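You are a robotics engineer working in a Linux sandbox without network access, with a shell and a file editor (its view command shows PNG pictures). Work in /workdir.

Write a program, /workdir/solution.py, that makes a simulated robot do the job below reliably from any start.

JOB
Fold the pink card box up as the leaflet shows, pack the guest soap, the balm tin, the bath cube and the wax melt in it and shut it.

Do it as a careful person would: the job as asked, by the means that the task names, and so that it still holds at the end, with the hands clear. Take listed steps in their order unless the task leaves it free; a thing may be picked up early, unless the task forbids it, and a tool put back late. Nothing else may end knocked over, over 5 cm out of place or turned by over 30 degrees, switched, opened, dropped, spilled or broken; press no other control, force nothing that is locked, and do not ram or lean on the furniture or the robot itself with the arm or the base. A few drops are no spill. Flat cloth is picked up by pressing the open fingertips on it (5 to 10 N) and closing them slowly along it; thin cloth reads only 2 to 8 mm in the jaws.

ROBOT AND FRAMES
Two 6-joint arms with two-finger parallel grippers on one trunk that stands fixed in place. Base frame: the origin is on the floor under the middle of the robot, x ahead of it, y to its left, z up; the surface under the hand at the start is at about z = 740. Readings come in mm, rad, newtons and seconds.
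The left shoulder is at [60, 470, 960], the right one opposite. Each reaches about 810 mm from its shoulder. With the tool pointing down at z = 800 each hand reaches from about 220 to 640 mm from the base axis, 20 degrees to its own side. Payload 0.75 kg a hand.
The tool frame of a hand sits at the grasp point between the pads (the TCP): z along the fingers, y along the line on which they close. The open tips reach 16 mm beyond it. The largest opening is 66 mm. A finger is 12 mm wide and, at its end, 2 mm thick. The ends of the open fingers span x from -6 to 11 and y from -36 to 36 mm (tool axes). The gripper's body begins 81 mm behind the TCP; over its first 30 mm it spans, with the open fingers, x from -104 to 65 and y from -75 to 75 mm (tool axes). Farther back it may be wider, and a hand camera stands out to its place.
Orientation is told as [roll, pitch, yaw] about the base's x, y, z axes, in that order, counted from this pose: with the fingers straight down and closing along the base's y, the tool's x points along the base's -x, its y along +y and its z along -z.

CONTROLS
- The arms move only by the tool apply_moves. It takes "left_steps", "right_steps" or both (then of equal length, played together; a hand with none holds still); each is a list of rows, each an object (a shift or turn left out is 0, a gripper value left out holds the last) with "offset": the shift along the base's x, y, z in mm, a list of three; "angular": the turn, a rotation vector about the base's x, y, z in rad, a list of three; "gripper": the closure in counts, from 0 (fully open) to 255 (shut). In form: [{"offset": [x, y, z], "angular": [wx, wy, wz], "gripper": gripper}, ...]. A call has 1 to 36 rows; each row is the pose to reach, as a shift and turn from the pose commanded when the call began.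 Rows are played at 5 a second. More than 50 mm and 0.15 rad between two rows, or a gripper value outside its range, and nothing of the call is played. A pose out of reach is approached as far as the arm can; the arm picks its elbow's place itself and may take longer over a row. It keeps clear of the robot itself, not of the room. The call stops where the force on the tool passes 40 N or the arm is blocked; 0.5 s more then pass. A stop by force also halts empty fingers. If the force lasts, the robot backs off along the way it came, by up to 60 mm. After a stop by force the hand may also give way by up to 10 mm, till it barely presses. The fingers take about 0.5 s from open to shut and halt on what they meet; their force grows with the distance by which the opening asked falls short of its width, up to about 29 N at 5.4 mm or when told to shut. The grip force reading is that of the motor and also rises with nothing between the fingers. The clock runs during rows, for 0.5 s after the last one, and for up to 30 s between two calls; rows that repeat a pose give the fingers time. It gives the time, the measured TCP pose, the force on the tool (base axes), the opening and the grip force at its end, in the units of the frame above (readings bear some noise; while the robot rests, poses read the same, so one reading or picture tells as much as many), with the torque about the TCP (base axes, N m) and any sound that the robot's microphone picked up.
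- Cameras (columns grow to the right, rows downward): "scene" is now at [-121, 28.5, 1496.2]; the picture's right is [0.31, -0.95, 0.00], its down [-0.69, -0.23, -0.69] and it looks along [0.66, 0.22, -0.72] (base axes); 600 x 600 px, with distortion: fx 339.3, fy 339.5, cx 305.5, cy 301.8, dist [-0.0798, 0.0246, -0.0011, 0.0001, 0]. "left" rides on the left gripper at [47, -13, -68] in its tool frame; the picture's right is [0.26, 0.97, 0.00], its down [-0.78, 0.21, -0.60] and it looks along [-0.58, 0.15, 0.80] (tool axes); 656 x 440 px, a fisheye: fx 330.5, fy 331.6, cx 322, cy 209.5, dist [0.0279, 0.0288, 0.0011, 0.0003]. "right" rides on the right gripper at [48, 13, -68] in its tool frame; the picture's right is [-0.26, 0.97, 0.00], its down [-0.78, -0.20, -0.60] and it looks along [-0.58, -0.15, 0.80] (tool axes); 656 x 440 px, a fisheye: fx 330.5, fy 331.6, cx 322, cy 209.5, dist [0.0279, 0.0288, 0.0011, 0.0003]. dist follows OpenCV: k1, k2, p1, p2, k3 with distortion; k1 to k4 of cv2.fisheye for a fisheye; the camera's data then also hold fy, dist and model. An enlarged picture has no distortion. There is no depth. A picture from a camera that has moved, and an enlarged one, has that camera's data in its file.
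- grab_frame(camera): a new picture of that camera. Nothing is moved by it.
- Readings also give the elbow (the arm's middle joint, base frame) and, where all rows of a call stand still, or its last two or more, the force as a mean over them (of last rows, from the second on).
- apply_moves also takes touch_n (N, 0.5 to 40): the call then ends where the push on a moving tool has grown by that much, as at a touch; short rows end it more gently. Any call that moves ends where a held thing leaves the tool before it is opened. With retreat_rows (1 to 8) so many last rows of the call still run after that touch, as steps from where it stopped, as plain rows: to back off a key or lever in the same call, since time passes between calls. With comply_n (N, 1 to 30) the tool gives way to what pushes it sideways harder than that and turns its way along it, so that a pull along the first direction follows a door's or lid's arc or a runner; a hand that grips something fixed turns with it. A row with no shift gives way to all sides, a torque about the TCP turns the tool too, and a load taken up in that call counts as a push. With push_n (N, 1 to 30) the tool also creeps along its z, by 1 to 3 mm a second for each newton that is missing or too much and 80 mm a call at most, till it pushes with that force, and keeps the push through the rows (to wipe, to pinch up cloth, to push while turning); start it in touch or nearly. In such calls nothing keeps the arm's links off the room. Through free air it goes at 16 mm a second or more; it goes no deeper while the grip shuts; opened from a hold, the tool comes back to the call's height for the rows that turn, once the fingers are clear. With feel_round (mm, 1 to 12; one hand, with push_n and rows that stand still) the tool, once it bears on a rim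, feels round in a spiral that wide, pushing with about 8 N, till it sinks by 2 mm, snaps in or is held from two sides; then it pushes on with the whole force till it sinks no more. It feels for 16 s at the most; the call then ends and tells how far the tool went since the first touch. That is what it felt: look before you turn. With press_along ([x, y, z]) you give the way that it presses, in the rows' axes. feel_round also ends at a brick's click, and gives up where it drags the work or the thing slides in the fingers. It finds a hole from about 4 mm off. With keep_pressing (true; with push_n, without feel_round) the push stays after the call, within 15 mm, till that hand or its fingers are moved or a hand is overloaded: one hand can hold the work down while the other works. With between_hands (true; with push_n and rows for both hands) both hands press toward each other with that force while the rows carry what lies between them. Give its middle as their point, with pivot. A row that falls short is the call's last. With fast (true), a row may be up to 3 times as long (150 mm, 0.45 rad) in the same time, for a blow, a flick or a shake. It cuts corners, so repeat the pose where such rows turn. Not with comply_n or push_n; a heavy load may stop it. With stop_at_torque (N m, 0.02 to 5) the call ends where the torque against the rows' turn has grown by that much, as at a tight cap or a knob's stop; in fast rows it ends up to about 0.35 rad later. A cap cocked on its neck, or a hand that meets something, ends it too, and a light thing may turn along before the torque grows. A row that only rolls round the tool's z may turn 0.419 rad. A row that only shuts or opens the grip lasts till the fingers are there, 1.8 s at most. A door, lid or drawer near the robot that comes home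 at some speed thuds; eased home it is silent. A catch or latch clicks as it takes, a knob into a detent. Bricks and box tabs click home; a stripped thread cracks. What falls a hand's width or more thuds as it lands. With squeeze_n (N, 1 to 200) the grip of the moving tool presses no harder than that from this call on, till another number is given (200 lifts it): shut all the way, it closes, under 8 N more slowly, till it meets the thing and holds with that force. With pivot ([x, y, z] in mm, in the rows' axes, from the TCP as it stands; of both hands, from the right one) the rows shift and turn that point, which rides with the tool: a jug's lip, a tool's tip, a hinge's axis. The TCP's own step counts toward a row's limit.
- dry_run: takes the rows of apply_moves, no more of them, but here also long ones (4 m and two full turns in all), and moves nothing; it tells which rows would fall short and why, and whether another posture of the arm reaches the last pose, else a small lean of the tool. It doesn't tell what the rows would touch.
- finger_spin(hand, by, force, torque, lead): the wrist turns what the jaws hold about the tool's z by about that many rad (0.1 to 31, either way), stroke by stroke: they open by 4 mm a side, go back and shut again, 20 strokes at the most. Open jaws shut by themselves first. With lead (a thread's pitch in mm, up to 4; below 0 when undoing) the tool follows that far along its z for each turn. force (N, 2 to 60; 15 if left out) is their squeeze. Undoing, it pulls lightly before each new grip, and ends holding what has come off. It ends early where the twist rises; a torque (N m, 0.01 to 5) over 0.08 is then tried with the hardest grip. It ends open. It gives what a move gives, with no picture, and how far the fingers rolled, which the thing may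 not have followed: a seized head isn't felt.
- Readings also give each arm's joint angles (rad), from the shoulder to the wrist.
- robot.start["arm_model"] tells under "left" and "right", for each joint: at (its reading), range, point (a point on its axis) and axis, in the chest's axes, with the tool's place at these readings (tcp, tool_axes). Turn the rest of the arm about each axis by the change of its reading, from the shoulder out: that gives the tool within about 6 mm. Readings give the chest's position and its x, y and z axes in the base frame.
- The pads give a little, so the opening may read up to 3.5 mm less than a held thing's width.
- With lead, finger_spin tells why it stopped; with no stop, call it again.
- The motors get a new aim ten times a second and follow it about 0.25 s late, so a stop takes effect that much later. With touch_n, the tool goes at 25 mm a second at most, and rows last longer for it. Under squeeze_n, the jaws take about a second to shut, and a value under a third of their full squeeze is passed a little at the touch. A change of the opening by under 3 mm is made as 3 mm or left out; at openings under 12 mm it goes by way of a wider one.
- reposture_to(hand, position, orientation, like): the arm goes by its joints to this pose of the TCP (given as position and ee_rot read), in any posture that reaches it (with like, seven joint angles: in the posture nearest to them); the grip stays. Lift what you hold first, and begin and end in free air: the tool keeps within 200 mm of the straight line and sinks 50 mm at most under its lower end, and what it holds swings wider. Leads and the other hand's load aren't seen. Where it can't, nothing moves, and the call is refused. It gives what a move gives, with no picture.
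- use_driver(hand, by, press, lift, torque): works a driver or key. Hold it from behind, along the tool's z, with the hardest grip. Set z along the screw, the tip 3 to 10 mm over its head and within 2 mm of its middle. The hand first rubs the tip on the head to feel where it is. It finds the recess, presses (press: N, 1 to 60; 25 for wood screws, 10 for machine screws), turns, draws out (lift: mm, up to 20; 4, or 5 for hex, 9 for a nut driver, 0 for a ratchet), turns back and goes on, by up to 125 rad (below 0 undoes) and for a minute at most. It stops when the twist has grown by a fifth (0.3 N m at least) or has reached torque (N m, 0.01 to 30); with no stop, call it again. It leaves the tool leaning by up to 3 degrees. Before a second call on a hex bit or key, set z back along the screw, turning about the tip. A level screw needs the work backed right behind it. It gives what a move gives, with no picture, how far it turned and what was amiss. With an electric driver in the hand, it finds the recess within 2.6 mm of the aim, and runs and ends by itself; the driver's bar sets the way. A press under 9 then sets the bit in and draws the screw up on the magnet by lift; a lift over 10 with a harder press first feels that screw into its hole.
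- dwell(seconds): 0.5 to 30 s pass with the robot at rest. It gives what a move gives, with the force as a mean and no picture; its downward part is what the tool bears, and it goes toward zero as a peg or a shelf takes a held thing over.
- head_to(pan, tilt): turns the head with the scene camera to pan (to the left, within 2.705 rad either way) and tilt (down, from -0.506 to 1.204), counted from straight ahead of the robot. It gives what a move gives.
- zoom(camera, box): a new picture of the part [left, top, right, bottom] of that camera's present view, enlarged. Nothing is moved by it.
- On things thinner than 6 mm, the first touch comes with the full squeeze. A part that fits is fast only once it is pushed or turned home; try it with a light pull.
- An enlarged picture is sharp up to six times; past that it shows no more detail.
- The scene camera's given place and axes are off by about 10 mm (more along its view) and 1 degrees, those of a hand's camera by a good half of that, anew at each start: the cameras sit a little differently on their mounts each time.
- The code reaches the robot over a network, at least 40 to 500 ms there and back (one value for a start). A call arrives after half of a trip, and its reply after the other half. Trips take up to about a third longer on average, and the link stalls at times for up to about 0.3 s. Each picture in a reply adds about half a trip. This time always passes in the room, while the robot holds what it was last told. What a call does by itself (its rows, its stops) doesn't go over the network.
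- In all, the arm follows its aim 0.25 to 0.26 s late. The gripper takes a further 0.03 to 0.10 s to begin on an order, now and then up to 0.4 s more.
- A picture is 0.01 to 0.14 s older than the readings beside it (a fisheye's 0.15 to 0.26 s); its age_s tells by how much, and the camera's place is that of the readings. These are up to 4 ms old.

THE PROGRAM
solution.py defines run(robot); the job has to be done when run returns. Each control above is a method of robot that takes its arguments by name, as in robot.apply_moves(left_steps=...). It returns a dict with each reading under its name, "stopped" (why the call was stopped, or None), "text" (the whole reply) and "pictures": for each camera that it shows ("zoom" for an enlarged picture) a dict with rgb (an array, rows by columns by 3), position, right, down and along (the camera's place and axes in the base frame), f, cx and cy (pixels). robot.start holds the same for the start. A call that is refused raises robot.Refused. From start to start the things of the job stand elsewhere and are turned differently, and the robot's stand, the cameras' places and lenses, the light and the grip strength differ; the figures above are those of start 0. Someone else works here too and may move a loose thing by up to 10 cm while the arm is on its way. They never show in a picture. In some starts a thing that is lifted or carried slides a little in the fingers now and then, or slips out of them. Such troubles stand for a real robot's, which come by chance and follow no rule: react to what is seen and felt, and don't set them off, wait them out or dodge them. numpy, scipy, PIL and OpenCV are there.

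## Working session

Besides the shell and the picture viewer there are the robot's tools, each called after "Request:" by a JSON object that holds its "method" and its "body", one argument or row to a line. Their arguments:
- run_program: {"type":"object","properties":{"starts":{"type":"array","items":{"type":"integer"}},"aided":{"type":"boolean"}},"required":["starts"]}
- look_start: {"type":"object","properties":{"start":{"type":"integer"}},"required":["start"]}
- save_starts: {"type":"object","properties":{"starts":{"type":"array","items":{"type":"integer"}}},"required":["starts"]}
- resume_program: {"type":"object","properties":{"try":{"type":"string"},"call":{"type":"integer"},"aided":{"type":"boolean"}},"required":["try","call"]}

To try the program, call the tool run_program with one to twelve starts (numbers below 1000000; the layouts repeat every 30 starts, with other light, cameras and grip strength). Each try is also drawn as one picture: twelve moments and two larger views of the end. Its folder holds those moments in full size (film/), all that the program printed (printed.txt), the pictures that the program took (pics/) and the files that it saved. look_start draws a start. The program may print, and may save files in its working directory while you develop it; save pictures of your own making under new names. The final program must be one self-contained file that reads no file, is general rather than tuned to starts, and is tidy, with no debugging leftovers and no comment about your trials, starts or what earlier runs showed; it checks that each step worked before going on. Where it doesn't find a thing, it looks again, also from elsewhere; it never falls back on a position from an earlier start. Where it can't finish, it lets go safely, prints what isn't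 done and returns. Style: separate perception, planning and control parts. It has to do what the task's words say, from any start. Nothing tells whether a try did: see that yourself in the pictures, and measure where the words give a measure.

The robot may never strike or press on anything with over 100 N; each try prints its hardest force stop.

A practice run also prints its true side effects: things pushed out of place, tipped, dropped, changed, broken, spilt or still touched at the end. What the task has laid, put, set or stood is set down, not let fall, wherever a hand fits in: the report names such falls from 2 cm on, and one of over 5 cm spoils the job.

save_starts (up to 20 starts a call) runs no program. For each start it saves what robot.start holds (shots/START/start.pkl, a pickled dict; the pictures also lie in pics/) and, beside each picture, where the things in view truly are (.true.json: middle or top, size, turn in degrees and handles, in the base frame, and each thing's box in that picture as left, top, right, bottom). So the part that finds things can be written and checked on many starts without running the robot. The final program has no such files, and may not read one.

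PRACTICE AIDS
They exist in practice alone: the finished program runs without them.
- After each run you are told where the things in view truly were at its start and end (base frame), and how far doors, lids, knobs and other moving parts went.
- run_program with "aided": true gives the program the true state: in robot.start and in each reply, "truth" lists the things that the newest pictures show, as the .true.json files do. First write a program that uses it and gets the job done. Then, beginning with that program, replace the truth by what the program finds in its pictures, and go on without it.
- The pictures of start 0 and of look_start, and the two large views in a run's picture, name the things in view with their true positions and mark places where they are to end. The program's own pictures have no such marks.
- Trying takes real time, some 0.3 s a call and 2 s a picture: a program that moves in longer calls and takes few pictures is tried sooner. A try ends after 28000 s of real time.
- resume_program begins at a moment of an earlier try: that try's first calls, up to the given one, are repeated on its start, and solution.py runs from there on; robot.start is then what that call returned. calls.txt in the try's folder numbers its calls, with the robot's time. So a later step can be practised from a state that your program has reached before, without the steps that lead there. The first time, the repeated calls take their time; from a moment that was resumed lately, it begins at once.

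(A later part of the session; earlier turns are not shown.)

```bash
cd /workdir; cat plan.py
```

```text
from carton import *
'## Planning: the shape of the hand, and poses on the carton'
PAD_MIDDLE=2.
'# The edge and the top of the plate that the arms stand on.'
PLATE_X,PLATE_Z=176.,843.
BODY=np.vstack([box_points(*spans) for spans in (((-22,20),(-77,77),(-102,-77)),((-43,12),(-22,22),(-150,-90)),((-120,-62),(-25,25),(-145,-98)),((38,65),(-15,15),(-97,-60)),((-43,25),(-36,36),(-215,-145)))])
def finger_shape(heights,count):
    """Points on the pad and the back of a finger, which tapers over its last 66 mm."""
    taper=np.minimum(heights/66,1)
    return np.array([(x,y,TIP-height) for height,t in zip(heights,taper) for x in np.linspace(-5-25*t,7+20*t,count) for y in (6.5*t,2+25*t)])
FINGER=finger_shape(np.linspace(0,89,12),3)
FINE_FINGER=finger_shape(np.linspace(0,59.4,41),9)
def finger_points(pose,finger,shape=FINE_FINGER): return (shape+[0,pose[2]/2,0])*[1,finger,1]@pose[1].T+pose[0]
def hand_points(pose,without_tips=0):
    shape=FINGER[FINGER[:,2]<=TIP-without_tips]
    return np.vstack([finger_points(pose,1,shape),finger_points(pose,-1,shape),BODY@pose[1].T+pose[0]])
def off_plate(points): return np.maximum(points[...,0]-PLATE_X,points[...,2]-PLATE_Z)
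def leaning(lean,azimuth,yaw):
    """Tool axes with the wrist leaning toward the azimuth."""
    return spin(lean,(-sin(azimuth),cos(azimuth),0))@spin(yaw)@DOWNWARD
PARKED={'left':(np.array([320,430,950.]),leaning(10,90,0)),'right':(np.array([330,-450,930.]),leaning(15,-90,0))}
def fingertip_at(point,R,opening=0,finger=0): return point-R@[PAD_MIDDLE,finger*opening/2,TIP],R,opening
def touching(point,R):
    """The shut fingertips rest on a level surface at this point."""
    lowest=min(R[2]@[x-PAD_MIDDLE,y,0] for x in (-6,10) for y in (-2,2))
    return fingertip_at(point-lowest*UP,R)
def carried(pose,old,new):
    """The pose that goes along with a carton that is moved."""
    R=new.axes@old.axes.T
    return new.centre+R@(pose[0]-old.centre),R@pose[1],pose[2]
def gap(carton,name,points,beyond=0):
    """How far the points stay off the panel's outer face."""
    local=carton.local(name,points); outline=np.array(PANELS[name][3])
    over=((local[:,:2]>=outline.min(0)-beyond)&(local[:,:2]<=outline.max(0)+beyond)).all(1)
    return -HALF_CARD-local[over,2].max() if over.any() else np.inf
def pushing(carton,name,place,R,opening=0,finger=0,off=0):
    """A finger (both, if 0) bears on the panel's outer face."""
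    pose=fingertip_at(carton.at(name,place),R,opening,finger)
    points=np.vstack([finger_points(pose,each) for each in ([finger] if finger else [-1,1])])
    return shifted(pose,(gap(carton,name,points)-off)*carton.normal(name))
def pinching(carton,name,place,pointing,flip):
    """The jaws lie on both faces of a panel and point as nearly as they can in the given way."""
    normal=carton.normal(name)
    return fingertip_at(carton.at(name,place),tool(pointing-normal*(pointing@normal),flip*normal))
def from_front(carton,slope,lean,flip):
    """Tool axes that point back and down, closing in the plane of the lid's swing."""
    return tool(carton.axes@[tan(lean),-cos(slope),-sin(slope)],flip*carton.axes@[0,-sin(slope),cos(slope)])
def viewing(target,yaw,dip,bank):
    """The hand's camera looks at the target."""
    R=spin(yaw)@turn(np.radians([bank,dip,0]))@DOWNWARD
    return target-R@([47,0,-68]+235*unit([-0.45,0,0.89])),R,OPEN
def gripping(foot,height,yaw,lean,flip,opening):
    """On a treat that stands on this point, with the wrist leaning toward the yaw and the jaws closing across it."""
    along=spin(yaw)[:,0]
    return fingertip_at(foot+(0.3*height+7*sin(lean))*UP,tool(-tan(lean)*along-UP,flip*cross(along,UP)),opening)
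'## Planning: the strokes that bend the creases'
'# Card springs back, so each crease is bent well past the angle at which it is to rest.'
class Fork:
    """The jaws slide over the lifted edge of a panel, take it by its faces and turn it."""
    WIDTHS={'far side':51.2,'near side':51.2,'flap':41.9,'inner wall':48.8}
    DEPTH=32
    def __init__(s,name,along,start,lean,flip):
        s.name,s.along,s.start,s.lean,s.flip=name,along,start,lean,flip
    def bent(s,carton,angle):
        if s.name=='inner wall': return carton.bent_to(FRONT,angle*np.array([0.3,0.35,0.35]))
        return carton.bent({s.name:angle})
    def axes(s,carton):
        """Out from the crease, along it and across the card."""
        x,y=PANELS[s.name][2]
        return np.array([[x,y,0],[-y,x,0],UP])@carton.frame(s.name)[0].T
    def edge(s,carton): return carton.at(s.name,on_panel(s.name,s.WIDTHS[s.name],s.along))
    def pose(s,carton,opening=0,across=0):
        out,along,normal=s.axes(carton); R=tool(-cos(s.lean)*out-sin(s.lean)*along,s.flip*normal)
        return fingertip_at(s.edge(carton)-s.DEPTH*out+across*normal+UP,R,opening)
    def arc(s,carton,first,last,step=12): return [s.pose(s.bent(carton,angle)) for angle in sweep(first,last,step)]
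    def approach(s,carton):
        """With open jaws, till the lower finger lies under the edge."""
        bent=s.bent(carton.tilted(0),s.start); slope=s.axes(bent)[0]
        pose=shifted(s.pose(bent,OPEN,OPEN/2-2),s.edge(carton)-s.edge(bent)-UP)
        lowest=min(finger_points(pose,finger)[:,2].min() for finger in (1,-1))
        pose=shifted(pose,max(0,TABLE+1.5-lowest)/slope[2]*slope); out=(s.DEPTH*cos(s.start)+10)*unit(slope*[1,1,0])
        return [shifted(pose,out+40*UP),shifted(pose,out),pose]
def scoop_stroke(carton):
    """A pad lifts the flap's edge, by friction while it lies flat and from below once it stands off the table.

    Gives the path, the way out of it, and the loads ahead and down."""
    edge=[*on_panel('flap',41.9)[:2],-HALF_CARD]; inward=carton.axes[:,1]; rest=carton.angles['lid']
    height=carton.at('flap',edge)[2]-TABLE
    tilt,depth,push,down=(5,0,12,4) if height<5 else (30,min(12,height-1),2,0)
    R=tool(sin(tilt)*inward-cos(tilt)*UP,inward); rises=(60-rest)*np.linspace(0,1,11)**1.4
    lifted=[carton.bent({'back wall':15*np.tanh(rise/16),'lid':rest+rise}) for rise in rises]
    return [fingertip_at(state.at('flap',edge)+depth*R[:,2],R,OPEN,-1) for state in lifted],-(9+depth)*inward,push*inward,-down*UP
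def side_stroke(carton,name,lean,roll):
    """The shut fingertips press a raised side over onto the base."""
    R=leaning(lean,carton.yaw+90,carton.yaw+roll); first=min(carton.angles[name],95); place=[PANELS[name][2][0]*136.5,25,0]
    states=[carton.bent({name:angle}) for angle in sweep(first,157)]
    loads=[np.interp(state.angles[name],[first,100,135,150],[0,8,10,19])*state.normal(name) for state in states]
    return [pushing(states[0],name,place,R,off=12)]+[pushing(state,name,place,R) for state in states],loads
def ear_stroke(carton,name,last,pointing,flip):
    """The jaws take an ear from above and swing it round."""
    side=PANELS[name][0]; place=[PANELS[side][2][0]*131.5,PANELS[name][2][1]*123.2,0]; carton=carton.bent({side:min(carton.angles[side],89)})
    return [pinching(carton.bent({name:angle}),name,place,pointing,flip) for angle in sweep(carton.angles[name],last)]
def roll_stroke(carton,lean,flip):
    """The inner finger curls the front over the ears, the outer one stands the wall up, and both close on it.

    Keys: the three creases, tilt of the hand, slack of the outer finger, loads back and down, and the inner finger's place."""
    keys=np.array([(*carton.angles_of(FRONT),42,60,0,0,42),(60,42,20,42,40,5,3,42),(82,52,25,38,20,2,6,42),(88,68,30,20,14,1,6,42),(89,84,33,5,8,1,6,43),(89,95,42,-4,4,1,7,44),(89,95,60,-8,1,0,9,44),(90,75,105,-8,-6,-3,0,42)])
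    def pose(state,off=0):
        bent=carton.bent_to(FRONT,state); tilt,slack=state[3:5]; R=from_front(carton,90-tilt,lean,-flip); closing=-flip*R[:,1]
        wide=pushing(bent,'inner wall',on_panel('inner wall',state[7]),R,OPEN,-flip,off)
        spare=gap(bent,'front wall',finger_points(wide,flip),np.interp(slack,[0,10],[4,150]))-slack
        spare=np.clip(spare/max(0.3,closing@bent.normal('front wall')),0,OPEN)
        return shifted(wide,closing*spare/2,OPEN-spare)
    states=[a+(b-a)*t for a,b in zip(keys,keys[1:]) for t in shares(2)]
    return [pose(keys[0],10)]+[pose(state) for state in states],[carton.axes@[0,-state[5],-state[6]] for state in states]
def pull_stroke(carton,with_flap,slack,lean,flip):
    """The jaws take the flap and crease the lid and the back wall by a pull; then they may fold the flap.

    Keys: back wall, lid, flap, and loads ahead and up."""
    back,lid,flap=carton.angles_of(BACK); fork=Fork('flap',0,0,lean,flip)
    keys=[(back,max(lid,45-back-flap),flap,0,0),(18,52,slack,2,6),(45,40,slack,1,8),(72,24,slack,1,9)]
    keys+=[(30,68,slack,1,-4),(22,16,105,0,0),(36,30,58,0,0)] if with_flap else [(32,28,slack,0,0)]
    start=carton.bent_to(BACK,keys[0]); states=through(keys,12)
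    ready=shifted(fork.pose(start,OPEN,OPEN/2-5),fork.edge(carton)-fork.edge(start))
    return [ready]+[fork.pose(carton.bent_to(BACK,state)) for state in [keys[0]]+states],[carton.axes@[0,*state[3:]] for state in states]
def wing_stroke(carton,name,whole,lean,flip):
    """The jaws take a wing by its end and turn it; then they may lay the lid on the table and press the wing over.

    Keys: the lid's rise (%), wing, roll and lean of the hand, opening, and loads inward and down."""
    sign=PANELS[name][2][0]; place=[sign*122,-244.6,0]; back,lid,now=carton.angles_of([*BACK[:2],name])
    def pose(state):
        rise,angle,roll,slant,opening=state[:5]
        bent=carton.bent({'back wall':back*max(0,0.013*rise-0.3),'lid':lid*rise/100,name:angle}); axes=bent.bent({name:roll}).frame(name)[0]
        R=tool(axes@[-sign*sin(slant),cos(slant),0],flip*axes[:,2])
        return pushing(bent,name,place,R,opening,-flip) if opening else fingertip_at(bent.at(name,place),R)
    keys=[(100,now,now,lean,0,0,0),(100,95,95,lean,0,0,0)]
    if whole: keys+=[(0,105,105,100,0,0,4),(0,120,120,103,0,1,6),(0,125,112,103,12,4,10),(0,135,102,100,24,4,13),(0,148,95,97,30,3,15),(0,160,92,95,30,3,18),(0,160,92,95,30,3,18),(0,125,90,95,30,0,0),(0,92,90,95,34,0,0)]
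    else: keys+=[(100,115,115,lean,0,0,0),(100,62,62,lean,0,0,0)]
    states=through(keys,14)
    return [pose(state) for state in [keys[0]]+states],[carton.axes@[-sign*state[5],0,-state[6]] for state in states]
def swing_stroke(carton,lean,roll):
    """The shut fingertips push low on the lid till it hangs over the box.

    Keys: back wall, lid, slope of the hand, and loads ahead and up."""
    keys=[(*carton.angles_of(BACK[:2]),20,0,0),(45,38,22,4,1),(77,42,26,5,-1),(89,47,30,6,-3),(89,63,35,4,-5)]
    def pose(state,off=0):
        level,down=cos(state[2]),sin(state[2])
        R=tool(carton.axes@[sin(lean)*level,cos(lean)*level,-down],carton.axes@[0,down,level])@spin(roll)
        return pushing(carton.bent_to(BACK[:2],state),'lid',on_panel('lid',72,-45*np.radians(lean)),R,off=off)
    states=through(keys,8)
    return [pose(keys[0],6)]+[pose(state) for state in states],[carton.axes@[0,*state[3:]] for state in states]
def tuck_stroke(carton,lean,flip):
    """One finger folds the flap in while the other keeps the lid down, and then presses it home.

    Keys: back wall, lid, flap, and loads back and down."""
    keys=[(*carton.angles_of(BACK),0,3),(88,65,70,3,3),(88,66,88,7,3),(88,68,106,10,3),(88,74,106,10,4),(88,80,104,10,5)]
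    def folding(state):
        bent=carton.bent_to(BACK,state)
        poses=[pushing(bent,'flap',on_panel('flap',27),from_front(carton,slope,lean,flip),38,-flip) for slope in range(90,40,-2)]
        return min(poses,key=lambda pose:abs(gap(bent,'lid',finger_points(pose,flip),20)))
    def pressing(angle,slope): return pushing(carton.bent_to(BACK,(88,angle)),'lid',on_panel('lid',120),from_front(carton,slope,lean,flip),38,flip)
    path=[folding(state) for state in keys]+[pressing(81,75),pressing(84,92),pressing(92,100)]
    return path,[carton.axes@[0,-back,-down] for *_,back,down in keys+[(0,5),(0,5),(0,10)]]
'## Planning: the choice of stations, postures and routes'
FLIPS=(1,-1)
ROLLS=(0,90,180,270)
LIFTS=(0,30,60,100,150)
SLOTS={'guest soap':(-40,-33),'balm tin':(40,-30),'bath cube':(40,27),'wax melt':(-40,27)}
def front_station(room):
    """Where the left hand reaches the sides and the front, between the robot, the tray and the leaflet."""
    return Carton((np.clip(room.leaflet-260,362,room.edge+100 if room.edge>275 else 375),room.tray_right-243),30)
def back_station(room):
    """Where the right hand reaches the back wall, the wings and the flap."""
    return Carton((410,min(0,room.tray_right-190)),-22)
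class Planner:
    """Chooses among the ways to hold the hand the one that keeps best clear."""
    def __init__(s,arms): s.arms=arms; s.obstacles=np.zeros((0,3))
    def margin(s,hand,poses,tree,floor):
        arm=s.arms[hand]; postures=[arm.joints_for(pose) for pose in poses]
        if np.abs(np.diff(postures,axis=0)).max()>2: return -100
        worst=min(30,150*min(map(arm.chain.room,postures)))
        for pose in poses:
            if worst<=floor: break
            points=hand_points(pose,without_tips=20); nearest=tree.query(points,distance_upper_bound=40)[0].min()
            worst=min(worst,off_plate(points).min()+5,2.5*(points[-len(BODY):,2].min()-TABLE-3),1.5*(nearest-4))
        return worst
    def best(s,hand,options,poses_for,cost,avoid=()):
        """The option whose poses keep farthest from joint limits and obstacles, less its cost."""
        tree=cKDTree(np.vstack([s.obstacles,hand_points(s.arms[OTHER[hand]].goal()),*avoid])); top,chosen=-np.inf,None
        for price,option in sorted((cost(*option),option) for option in options):
            floor=max(top+price,-3)
            if floor>=30: break
            margin=s.margin(hand,poses_for(*option),tree,floor)
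            if margin>floor: top,chosen=margin-price,option
        if chosen is None: raise Setback(f'the {hand} hand has no room')
        log('  plan',hand,chosen,'margin %.0f'%(top+cost(*chosen)))
        return chosen
    def route(s,hand,end,carton,other_pose):
        """How far to rise before a free move and to come down after it, so that the hand keeps clear."""
        arm=s.arms[hand]; start=arm.goal(); tree=cKDTree(np.vstack([s.obstacles,hand_points(other_pose)])); top,chosen=-np.inf,None
        for lifts in sorted(product(LIFTS,LIFTS),key=sum):
            first,last=(arm.joints_for(shifted(pose,lift*UP)) for pose,lift in zip((start,end),lifts))
            if any(lift and arm.chain.room(q)<0.05 for lift,q in zip(lifts,(first,last))): continue
            postures=np.linspace(first,last,int(np.abs(last-first).max()/0.15)+8)
            points=np.stack([hand_points((*arm.true_pose(q),max(start[2],end[2])))[::2] for q in postures])
            nearest=np.min([carton.distance(points),tree.query(points,distance_upper_bound=40)[0],points[...,2]-TABLE,off_plate(points)+15],0)
            from_ends=np.minimum(*(np.linalg.norm(points-points[i],axis=2) for i in (0,-1)))
            score=(nearest-np.minimum(22,8+0.25*from_ends)).min()
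            if score>top: top,chosen=score,lifts
            if top>0: break
        if top<-4: log('  !! route',hand,chosen,round(top))
        return chosen
    def tour(s,hand,blank):
        """Poses from which the hand's camera sees the blank, in postures that differ as much as they can."""
        arm=s.arms[hand]; tree=cKDTree(s.obstacles); middle=15 if hand=='left' else -135; poses=[]
        for yaw,dip,bank,x,y in product(range(-180,180,30),(-10,10,30),(-30,0,30),(-60,40),(-60,60)):
            pose=viewing(blank.at('base',[x,middle+y,0]),yaw,dip,bank); points=hand_points(pose)
            if arm.room_at(pose)>0.2 and points[:,0].min()>PLATE_X-20 and points[:,2].min()>TABLE+70 and tree.query(points,distance_upper_bound=70)[0].min()>60: poses.append(pose)
        postures=np.array([arm.joints_for(pose) for pose in poses]); chosen=[postures[:,5].argmax()]
        for _ in range(9): chosen.append(np.linalg.norm(postures[:,None]-postures[chosen],axis=2).min(1).argmax())
        return [poses[i] for i in sorted(chosen[:6],key=lambda i:postures[i,5])+chosen[6:]]
    def press(s,hand,spots,avoid=(),then=lambda pose:[]):
        """A pose for the shut fingertips on one of the spots, the first ones preferred."""
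        outward=90 if hand=='left' else -90
        def pose(i,lean,swing,roll): return touching(spots[i]+HALF_CARD*UP,leaning(lean,outward+swing,outward+swing+roll))
        options=[option for option in product(range(len(spots)),(0,20,30,38),(-60,-30,0,30,60),ROLLS) if option[1] or not option[2]]
        return pose(*s.best(hand,options,lambda *option:[pose(*option),shifted(pose(*option),70*UP),*then(pose(*option))],lambda i,lean,*_:2*i+0.09*lean,avoid))
    def fork(s,hand,carton,name,alongs,starts,last,later=()):
        """A grip on the lifted edge that can turn the panel to its last angle and follow it into the later states."""
        def poses(*option):
            fork=Fork(name,*option)
            return fork.approach(carton)+fork.arc(carton.tilted(0),fork.start,last,25)+[fork.pose(state) for state in later]
        return Fork(name,*s.best(hand,product(alongs,starts,range(-35,36,7),FLIPS),poses,lambda along,start,lean,flip:0.14*abs(lean)+0.35*start))
    def stroke(s,hand,make,options,cost,room_to_enter=lambda pose:pose):
        """The best of the strokes that make gives for these options."""
        def poses(*option):
            path=make(*option)[0]
            return [room_to_enter(path[0])]+path[::2]
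        return make(*s.best(hand,options,poses,cost))
    def side(s,carton,name):
        return s.stroke('left',partial(side_stroke,carton,name),product((0,10,20,30),ROLLS),lambda lean,roll:0.17*abs(lean-10))
    def ear(s,hand,carton,name,last):
        away=unit((carton.at(name,on_panel(name,0))-s.arms[hand].chain.shoulder)*[1,1,0])
        def make(lean,swing,flip): return ear_stroke(carton,name,last,tan(lean)*spin(swing)@away-UP,flip),None
        return s.stroke(hand,make,product((0,10,20,30),(-40,0,40),FLIPS),lambda lean,swing,flip:0.26*lean+0.02*abs(swing),lambda pose:backed(pose,42,36))[0]
    def roll(s,carton):
        return s.stroke('left',partial(roll_stroke,carton),product((-20,-10,0,10,20),FLIPS),lambda lean,flip:0.35*abs(lean),lambda pose:shifted(pose,70*UP))
    def wall_grip(s,carton,goal):
        """A pinch on the locked front wall that can take the box to the goal."""
        def pose(lean,flip): return pinching(carton,'front wall',[0,103.5,3.5],carton.axes@[tan(lean),0,-1],flip)
        return pose(*s.best('left',product((0,-15,15),FLIPS),lambda *option:[pose(*option),carried(pose(*option),carton,goal)],lambda lean,flip:0.17*abs(lean)))
    def pull(s,carton,with_flap):
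        options=product((0,10,20,30),(-30,-15,0,15,30),FLIPS)
        return s.stroke('right',partial(pull_stroke,carton,with_flap),options,lambda slack,lean,flip:0.17*abs(lean)+0.2*abs(slack-carton.angles['flap']))
    def wing(s,carton,name,whole):
        leans=(25,35) if sum(carton.angles_of(BACK[:2]))>30 else (60,80,100)
        return s.stroke('right',partial(wing_stroke,carton,name,whole),product(leans,FLIPS),lambda lean,flip:-0.1*lean,lambda pose:opened(pose,44))
    def swing(s,carton):
        def cost(lean,roll): return 0.17*abs(lean)-3*min(12,carton.distance(hand_points(swing_stroke(carton,lean,roll)[0][0],30)).min())
        return s.stroke('right',partial(swing_stroke,carton),product((-45,-30,-15),(240,270,300)),cost)
    def tuck(s,carton):
        """A pose that holds the front wall down, and the lean and flip with which the same hand then tucks the flap in."""
        def holding(*way): return touching(carton.at('base',[0,78,53]),from_front(carton,42,*way))
        hanging=carton.bent_to(BACK,(88,55,50))
        way=s.best('left',product((-15,0,15),FLIPS),lambda *way:[holding(*way)]+tuck_stroke(hanging,*way)[0][::2],lambda lean,flip:0.17*abs(lean))
        return holding(*way),way
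    def transfer(s,carton,name,treats):
        """The poses at which a treat is picked up and put down in its slot."""
        *sides,height=TREATS[name]; foot,yaw=treats[name]; slot=carton.at('base',[*SLOTS[name],HALF_CARD])
        others=[place+box_points(*[(-side/2,side/2) for side in TREATS[other][:2]],(0,TREATS[other][2]),6)@spin(angle).T for other,(place,angle) in treats.items() if other!=name]
        tree=cKDTree(np.vstack([carton.surface(),*others]))
        def poses(turned,facing,lean,flip):
            width=sides[0 if turned%180==90 else 1]
            return gripping(foot,height,yaw+turned,lean,flip,min(OPEN,width+22)),gripping(slot,height,carton.yaw+facing,lean,flip,width+10)
        def cost(turned,facing,lean,flip):
            pick,put=poses(turned,facing,lean,flip); tips=np.vstack([finger_points(pose,finger) for pose in (pick,put) for finger in FLIPS])
            return 0.4*lean+put[2]/2-4*min(6,tree.query(tips)[0].min())
        turns=[turned for turned in range(0,360,30 if name=='balm tin' else 90) if turned%180!=90 or sides[0]<52]
        options=product(turns,(90,180),(0,10,20),FLIPS)
        return poses(*s.best('left',options,lambda *option:[shifted(pose,rise*UP) for pose in poses(*option) for rise in (0,70)],cost,[tree.data]))
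```

```bash
cd /workdir; cat job.py
```

```text
from vision import *
from plan import *
from core import Motion
'## Control: moves on the carton'
class Hands:
    """Moves that most steps of the job are made of."""
    def __init__(s,robot):
        s.motion=Motion(robot); s.move=s.motion.move; s.arms=s.motion.arms; s.plan=Planner(s.arms); s.eyes=Eyes(robot,s.arms)
        s.carton=Carton((420,-60),0); s.holding=set()
    def look(s,expected=None):
        """Finds the carton anew; the creases that are named have just been moved to about these angles."""
        s.carton=s.eyes.track(s.carton.bent(expected or {}),expected or {})
        return s.carton
    def travel(s,**goals):
        """Through free air, over the top of the carton, to these poses."""
        s.holding-=set(goals)
        lifts={hand:s.plan.route(hand,goal,s.carton,goals.get(OTHER[hand]) or s.arms[OTHER[hand]].goal()) for hand,goal in goals.items()}
        rising={hand:[shifted(s.arms[hand].goal(),lifts[hand][0]*UP)] for hand in goals if lifts[hand][0]}
        sinking={hand:[goal] for hand,goal in goals.items() if lifts[hand][1]}
        if rising: s.move(**rising,step=45)
        s.motion.go(**{hand:shifted(goal,lifts[hand][1]*UP) for hand,goal in goals.items()})
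        if sinking: s.move(**sinking)
    def park(s,*hands):
        away=[hand for hand in hands if np.linalg.norm(s.arms[hand].goal()[0]-PARKED[hand][0])>40]
        if away: s.travel(**{hand:(*PARKED[hand],s.arms[hand].opening) for hand in away})
    def hold_floor(s,hand,places,force,avoid=()):
        """The fingertips keep the base down till the hand is moved again."""
        if hand in s.holding: return
        before=s.carton; pose=s.plan.press(hand,[before.at('base',[*place,0]) for place in places],[before.surface(),*avoid])
        s.travel(**{hand:shifted(pose,25*UP)}); s.move(**{hand:[pose,pose]},force={hand:[0*UP,-force*UP]},step=12)
        s.holding.add(hand)
        if not s.look().is_near(before,10,5): raise Setback('the carton has moved')
    def make_sure_of_grip(s,hand,thickness=5):
        """Jaws halt at their first touch, so they are shut again till only card is between them."""
        arm=s.arms[hand]; pose=arm.goal()
        for _ in range(3):
            if arm.width>thickness: s.move(**{hand:[opened(pose,arm.width+3),pose]},wait=1)
        log('    grip',hand,arm.width,'lag %.1f'%arm.lag())
        if not 1<arm.width<thickness+4: raise Setback('the jaws missed the card')
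    def pinch(s,hand,pose,opening,thickness=5):
        s.travel(**{hand:backed(pose,45,opening)}); s.move(**{hand:[opened(pose,opening),opened(pose,opening),pose]},step=15,wait=2)
        s.make_sure_of_grip(hand,thickness)
    def let_go(s,hand):
        pose=opened(s.arms[hand].goal(),s.arms[hand].width+20); s.holding.discard(hand)
        s.move(**{hand:[pose,pose,backed(pose,45)]},step=20,squeeze=200)
    def carry(s,goal,step,force=None,**poses):
        """The carton goes along with the hands."""
        stops=[s.carton.toward(goal,t) for t in shares(4)]
        s.move(**{hand:[carried(pose,s.carton,stop) for stop in stops] for hand,pose in poses.items()},step=step,force=force,wait=1)
        s.carton=stops[-1]
    def seesaw(s):
        """The right hand presses the raised lid down, which lifts the rest; gives its poses on the way back."""
        carton=s.carton; spot=on_panel('lid',122); low=s.plan.press('right',[carton.bent({'lid':0,'back wall':0}).at('lid',spot)])
        high=touching(carton.at('lid',spot)+HALF_CARD*UP,low[1])
        s.travel(right=shifted(high,15*UP)); s.move(right=[high,low],step=8,wait=1)
        if s.look({'base':9,'lid':11,'back wall':-2}).angles['base']<4: raise Setback('the blank did not rise')
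        return [between(low,shifted(high,10*UP),t) for t in shares(8)]
    def take_edge(s,hand,fork,lowering):
        """The jaws close on the lifted edge while the other hand lowers the blank."""
        path=fork.approach(s.carton); s.carton=s.carton.tilted(0); shut=fork.pose(fork.bent(s.carton,fork.start))
        s.travel(**{hand:path[0]}); s.move(**{hand:path[1:]},step=12)
        s.move(**{hand:[between(path[-1],shut,t) for t in shares(len(lowering))],OTHER[hand]:lowering},wait=1)
        s.make_sure_of_grip(hand)
    def get_clear(s):
        """Both hands let go of the card, back off and leave the view free."""
        for hand in HANDS:
            for action in (s.let_go,s.park):
                try: action(hand)
                except Setback: pass
'## The job, step by step'
class Unfinished(Exception):
    """A step could not be done."""
class Job(Hands):
    def achieve(s,what,step,measure,wanted,least,tries=3):
        """Repeats a step till the measure is as wanted; the job cannot go on with less than the least."""
        for _ in range(tries):
            if measure()>=wanted: return
            try: step()
            except Setback as setback:
                log('  !! SETBACK',setback); s.get_clear()
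                if s.eyes.room: s.look(s.carton.angles)
        if measure()<least: raise Unfinished(what)
    def bend(s,names,step,wanted,least,tries=3):
        s.achieve('folding the '+' and '.join(names),step,lambda:sum(s.carton.angles_of(names)),wanted,least,tries)
    def bring_to(s,goal,step):
        def miss(): return np.linalg.norm(s.carton.place-goal.place)+3*abs(wrap(s.carton.yaw-goal.yaw))
        s.achieve('moving the carton into reach',partial(step,goal),lambda:-miss(),-18,-35,tries=6)
    def survey(s):
        """Finds the blank and the room, and learns the errors of the arms and cameras from the blank's outline."""
        s.park(*HANDS); s.carton,rough_room=s.eyes.first_look(); s.plan.obstacles=rough_room.obstacles; sightings=[]
        for hand in HANDS:
            seen=[]
            for pose in s.plan.tour(hand,s.carton):
                if len(seen)<6: s.travel(**{hand:pose}); seen+=s.eyes.sight(hand,s.carton)
            s.park(hand); sightings+=seen
        s.carton=s.eyes.settle(sightings,s.carton); s.plan.obstacles=s.eyes.room.obstacles
    def slide_blank(s,goal):
        """Two fingertips drag the flat blank."""
        blank=s.carton; goal=blank.toward(goal,40/max(40,abs(wrap(goal.yaw-blank.yaw)))); poses={}
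        for hand,places in (('left',[(60,160),(0,110)]),('right',[(0,-305),(60,-270),(70,-200)])):
            spots=[spot for spot in blank.at('base',[(*place,0) for place in places]) if spot[0]>s.eyes.room.edge+15]
            poses[hand]=s.plan.press(hand,spots,then=lambda pose:[carried(pose,blank,goal)])
        s.travel(**{hand:shifted(pose,25*UP) for hand,pose in poses.items()})
        s.move(**{hand:[pose,pose] for hand,pose in poses.items()},force=dict.fromkeys(HANDS,[0*UP,-4*UP]),step=12)
        s.carry(goal,10,{hand:2.5*unit(carried(pose,blank,goal)[0]-pose[0])-4*UP for hand,pose in poses.items()},**poses)
        s.move(**{hand:[shifted(s.arms[hand].goal(),40*UP)] for hand in HANDS}); s.look()
    def raise_lid(s):
        """A lid that stands off the table is the handle by which the rest of the blank is lifted."""
        s.hold_floor('left',[(0,-60),(-30,-60)],20)
        rest=s.carton.angles['lid']; path,out,push,down=scoop_stroke(s.carton)
        s.travel(right=shifted(path[0],20*UP+out)); s.move(right=[shifted(path[0],out)],force={'right':down},step=8)
        s.move(right=path[:1],force={'right':push+down},step=4); s.move(right=path[1:],force={'right':push},step=45,wait=2)
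        s.move(right=path[-2:4:-1],force={'right':push},step=25); s.move(right=[shifted(path[5],30*unit(out))])
        s.look({'lid':min(rest+13,24),'back wall':0})
    def turn_side(s,hand,fork):
        s.move(**{hand:fork.arc(s.carton,fork.start,108)},step=15,wait=1); s.move(**{hand:fork.arc(s.carton,108,56)},step=20)
        s.look({fork.name:56,'lid':20,'base':0}); s.carton=s.carton.tilted(0)
    def raise_sides(s):
        """The left hand folds the far side and lifts the blank by it, so that the right hand gets under the near one."""
        s.park('left'); raised=s.carton.bent({'far side':56}).tilted(22)
        if s.carton.angles['far side']<35:
            lowering=s.seesaw(); far=s.plan.fork('left',s.carton,'far side',[60],(45,52,58),108,[raised])
            s.take_edge('left',far,lowering); s.park('right'); s.turn_side('left',far)
        else:
            far=s.plan.fork('left',s.carton,'far side',[60],[56],56,[raised]); s.pinch('left',far.pose(s.carton),40)
        level=s.carton.bent({'far side':56})
        s.move(left=[far.pose(level.tilted(22*t)) for t in shares(3)],step=20,wait=1)
        near=s.plan.fork('right',s.look({'base':22,'lid':20}),'near side',(25,45),(45,52,58),108)
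        s.take_edge('right',near,[far.pose(level.tilted(22-22*t)) for t in shares(8)])
        s.let_go('left'); s.park('left'); s.turn_side('right',near); s.let_go('right'); s.look({'near side':53})
    def hold_for_front(s,force=18):
        s.hold_floor('right',[(0,-55),(0,-45)],force,[s.carton.at('base',box_points((-150,150),(0,100),(100,200)))])
    def press_side(s,name):
        s.hold_for_front(); path,loads=s.plan.side(s.carton,name)
        s.travel(left=path[0]); s.move(left=path[1:],force={'left':loads},step=12); s.motion.insist('left',path[-1],loads[-1],28)
        back=path[-2:len(path)//3:-1]; s.move(left=back+[shifted(back[-1],45*UP)],step=20)
        s.look({name:90,**{ear:-38 for ear in PANELS if PANELS[ear][0]==name}})
    def swing_ear(s,hand,name,last):
        path=s.plan.ear(hand,s.carton,name,last); s.pinch(hand,path[0],36)
        s.move(**{hand:path[1:]+path[-1:]+path[-2:-7:-1]},step=15); s.let_go(hand); s.look({name:0.52*last})
    def fold_front_ear(s,name):
        s.hold_for_front(); s.swing_ear('left',name,150)
    def crease_front(s):
        """Breaks the three creases of the front, so that it can be rolled."""
        s.park('left'); lowering=s.seesaw(); keys=[(16,18,18),(10,14,82),(62,8,28),(32,4,38)]
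        fork=s.plan.fork('left',s.carton,'inner wall',[0],[52],100,[s.carton.tilted(0).bent_to(FRONT,key) for key in keys[1:3]])
        s.take_edge('left',fork,lowering); s.carton=s.carton.bent_to(FRONT,keys[0]).bent({'lid':18,'back wall':0})
        s.hold_floor('right',[(0,-45)],25,[s.carton.at('base',box_points((-100,100),(-10,100),(110,300)))])
        for first,last in zip(keys,keys[1:]):
            s.move(left=[fork.pose(s.carton.bent_to(FRONT,state)) for state in through([first,last],12)],step=15,wait=1)
        s.let_go('left'); s.look(dict(zip(FRONT,(26,26,14))))
    def roll_front(s):
        """Rolls the inner wall over the ears and presses till its tabs click into their slots."""
        s.hold_for_front(); path,loads=s.plan.roll(s.carton); arm=s.arms['left']; s.motion.heard=''
        s.travel(left=path[0]); s.move(left=path[1:-4],force={'left':loads[:-4]},step=12)
        s.move(left=path[-4:-2],force={'left':loads[-4:-2]},step=6,wait=1)
        s.move(left=path[-2:],right=[s.arms['right'].goal()],force={'left':loads[-2:],'right':-10*UP},step=6,wait=2)
        for _ in range(4):
            s.move(left=[opened(path[-1],arm.width+3),opened(path[-1],0)],force={'left':loads[-1]},wait=2)
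            if arm.width<10.5: break
        log('    width',arm.width); pinch=shifted(path[-1],1.5*s.carton.axes[:,1],0)
        for push in (22,26,26):
            s.move(left=[pinch],force={'left':-8*UP},wait=1,squeeze=9); s.move(left=[shifted(pinch,-3*UP)],force={'left':-push*UP},wait=3)
            log('    width',arm.width,s.motion.heard)
            if s.motion.heard.count('click')>1: break
            s.move(left=[opened(pinch,arm.width+3),pinch],wait=2,squeeze=200)
        s.move(left=[opened(pinch,40),opened(pinch,40),shifted(pinch,60*UP,40)],squeeze=200)
        s.carton=s.carton.bent({name:90 for name in PANELS if 'side' in name or 'front ear' in name}); s.look(dict(zip(FRONT,(90,80,100))))
    def move_box(s,goal):
        """The left hand takes the box by its front wall, sets it at the goal and keeps hold of it."""
        if 'left' not in s.holding:
            s.park('right'); s.pinch('left',s.plan.wall_grip(s.carton,goal),40,thickness=11); s.holding.add('left')
        s.carry(goal,20,left=s.arms['left'].goal()); s.move(left=[s.arms['left'].goal()],force={'left':-10*UP}); s.look()
    def fold_back_ear(s,name):
        if 'left' not in s.holding: s.move_box(s.carton)
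        s.swing_ear('right',name,162)
    def hold_for_back(s):
        s.hold_floor('left',[(0,-45),(0,-35)],20,[s.carton.bent_to(BACK,(75,17)).surface(['lid'])])
    def raise_back(s,with_flap):
        s.hold_for_back(); (ready,shut,*path),loads=s.plan.pull(s.carton,with_flap)
        s.travel(right=shifted(ready,-45*s.carton.frame('flap')[0][:,1])); s.move(right=[ready],step=15)
        s.move(right=[between(ready,shut,t) for t in shares(6)],wait=1); s.make_sure_of_grip('right')
        s.move(right=path,force={'right':loads},step=25); s.let_go('right')
        s.look(dict(zip(BACK,(27,25,50 if with_flap else s.carton.angles['flap']))))
    def fold_wing(s,name,whole):
        if s.carton.angles[name]<35 and sum(s.carton.angles_of(BACK[:2]))<35: s.raise_back(False)
        s.hold_for_back(); path,loads=s.plan.wing(s.carton,name,whole); s.pinch('right',path[0],44)
        s.move(right=path[1:],force={'right':loads},step=15); s.let_go('right')
        s.look({name:88,'back wall':3,'lid':6} if whole else {name:56,'lid':s.carton.angles['lid']})
    def packed(s):
        """The treats that lie on the floor of the box."""
        return [name for name,(foot,_) in s.eyes.treats.items() if (np.abs(s.carton.local('base',foot)[:2])<(80,62)).all()]
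    def transfer(s,name):
        arm=s.arms['left']; treats=s.eyes.treats; pick,put=s.plan.transfer(s.carton,name,treats)
        s.travel(left=shifted(pick,45*UP)); foot=treats[name][0]; s.eyes.check_treat(name)
        if np.linalg.norm(treats[name][0]-foot)>8: raise Setback(f'the {name} has moved')
        pick=shifted(pick,treats[name][0]-foot); width=put[2]-10
        s.move(left=[shifted(pick,30*UP),pick],step=14); s.move(left=[opened(pick,0)],wait=4,squeeze=16); log('    held',name,arm.width)
        if abs(arm.width-width+1)>5: raise Setback(f'the jaws missed the {name}')
        s.move(left=[shifted(pick,75*UP,0)],step=35); s.motion.go(left=shifted(put,75*UP,0))
        s.move(left=[shifted(put,12*UP,0)],step=25); s.move(left=[shifted(put,-UP,0)],step=5); log('    put',arm.width,arm.lag())
        s.move(left=[put,put,put,shifted(put,70*UP)],squeeze=200)
        treats[name]=s.carton.at('base',[*SLOTS[name],HALF_CARD]),s.carton.yaw
    def pack(s):
        """Treats that have come to lie in another one's slot are set right first."""
        s.park(*HANDS); s.eyes.find_treats(s.look()); inside=s.packed(); outside=[name for name in s.eyes.treats if name not in inside]
        for name in inside:
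            place=s.carton.local('base',s.eyes.treats[name][0])[:2]
            if any(np.linalg.norm(place-SLOTS[other])<50 for other in outside): s.transfer(name)
        for name in outside: s.transfer(name)
        s.park('left'); s.eyes.find_treats(s.look())
    def shut(s):
        """The right hand swings the lid over and then backs the box, while the left hand tucks the flap in."""
        carton=s.carton; ahead=carton.axes[:,1]; holding,way=s.plan.tuck(carton); (first,*path),loads=s.plan.swing(carton)
        s.travel(left=shifted(holding,25*UP),right=backed(first,115)); s.move(left=[holding],right=[backed(first,50)],step=15)
        s.move(left=[holding],right=[first],force={'left':-18*UP},step=20)
        s.move(left=[holding],right=path,force={'left':[-18*UP-(load@ahead)*ahead for load in loads],'right':loads},step=15)
        carton=s.look({'back wall':89,'lid':63}); (touch,*tuck),(weight,*loads)=tuck_stroke(carton,*way); out=shifted(holding,50*ahead+8*UP)
        s.move(left=[out,shifted(out,15*ahead+75*UP),shifted(touch,25*UP)],right=path[-1:],force={'right':ahead-5*UP},step=25)
        s.move(left=[touch],force={'left':weight},step=9)
        behind=pushing(carton.bent({'back wall':88}),'back wall',on_panel('back wall',38),path[-1][1])
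        s.move(right=[shifted(path[-1],10*UP-10*ahead),shifted(behind,45*UP-25*ahead),shifted(behind,-15*ahead),behind],step=20)
        for pose,load in zip(tuck,loads):
            s.move(left=[pose],right=[behind],force={'left':load,'right':max(4,-load@ahead)*ahead},step=6,wait=1); spy(s)
        s.move(right=[shifted(behind,20*UP-30*ahead)],step=15); s.move(left=[shifted(tuck[-1],60*UP)],step=15)
        s.carton=carton.bent_to(BACK,(88,92,88)); s.park(*HANDS); s.look({'back wall':88,'lid':92})
    def steps(s):
        yield lambda:s.achieve('finding the blank',s.survey,lambda:bool(s.eyes.room),True,True)
        yield lambda:s.bring_to(front_station(s.eyes.room),s.slide_blank)
        yield lambda:s.bend(['lid'],s.raise_lid,20,16,tries=7)
        yield lambda:s.bend(['near side'],s.raise_sides,40,30)
        for end in ('near','far'): yield lambda:s.bend([end+' side'],partial(s.press_side,end+' side'),84,78)
        for end in ('near','far'): yield lambda:s.bend([end+' front ear'],partial(s.fold_front_ear,end+' front ear'),66,55)
        yield lambda:s.bend(FRONT,s.crease_front,45,35)
        yield lambda:s.bend(FRONT,s.roll_front,250,250)
        yield lambda:s.bring_to(back_station(s.eyes.room),s.move_box)
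        for end in ('near','far'): yield lambda:s.bend([end+' back ear'],partial(s.fold_back_ear,end+' back ear'),77,70)
        yield lambda:(s.let_go('left'),s.park('right'))
        yield lambda:s.bend(BACK[:2],partial(s.raise_back,False),40,35)
        yield lambda:s.bend(['far wing'],partial(s.fold_wing,'far wing',False),42,35)
        for end in ('near','far'): yield lambda:s.bend([end+' wing'],partial(s.fold_wing,end+' wing',True),81,75)
        yield lambda:s.bend(BACK,partial(s.raise_back,True),80,65)
        yield lambda:s.achieve('packing the treats',s.pack,lambda:len(s.packed()),4,4,tries=7)
        yield lambda:s.bend(BACK[:2],s.shut,173,170)
def spy(s): pass
```

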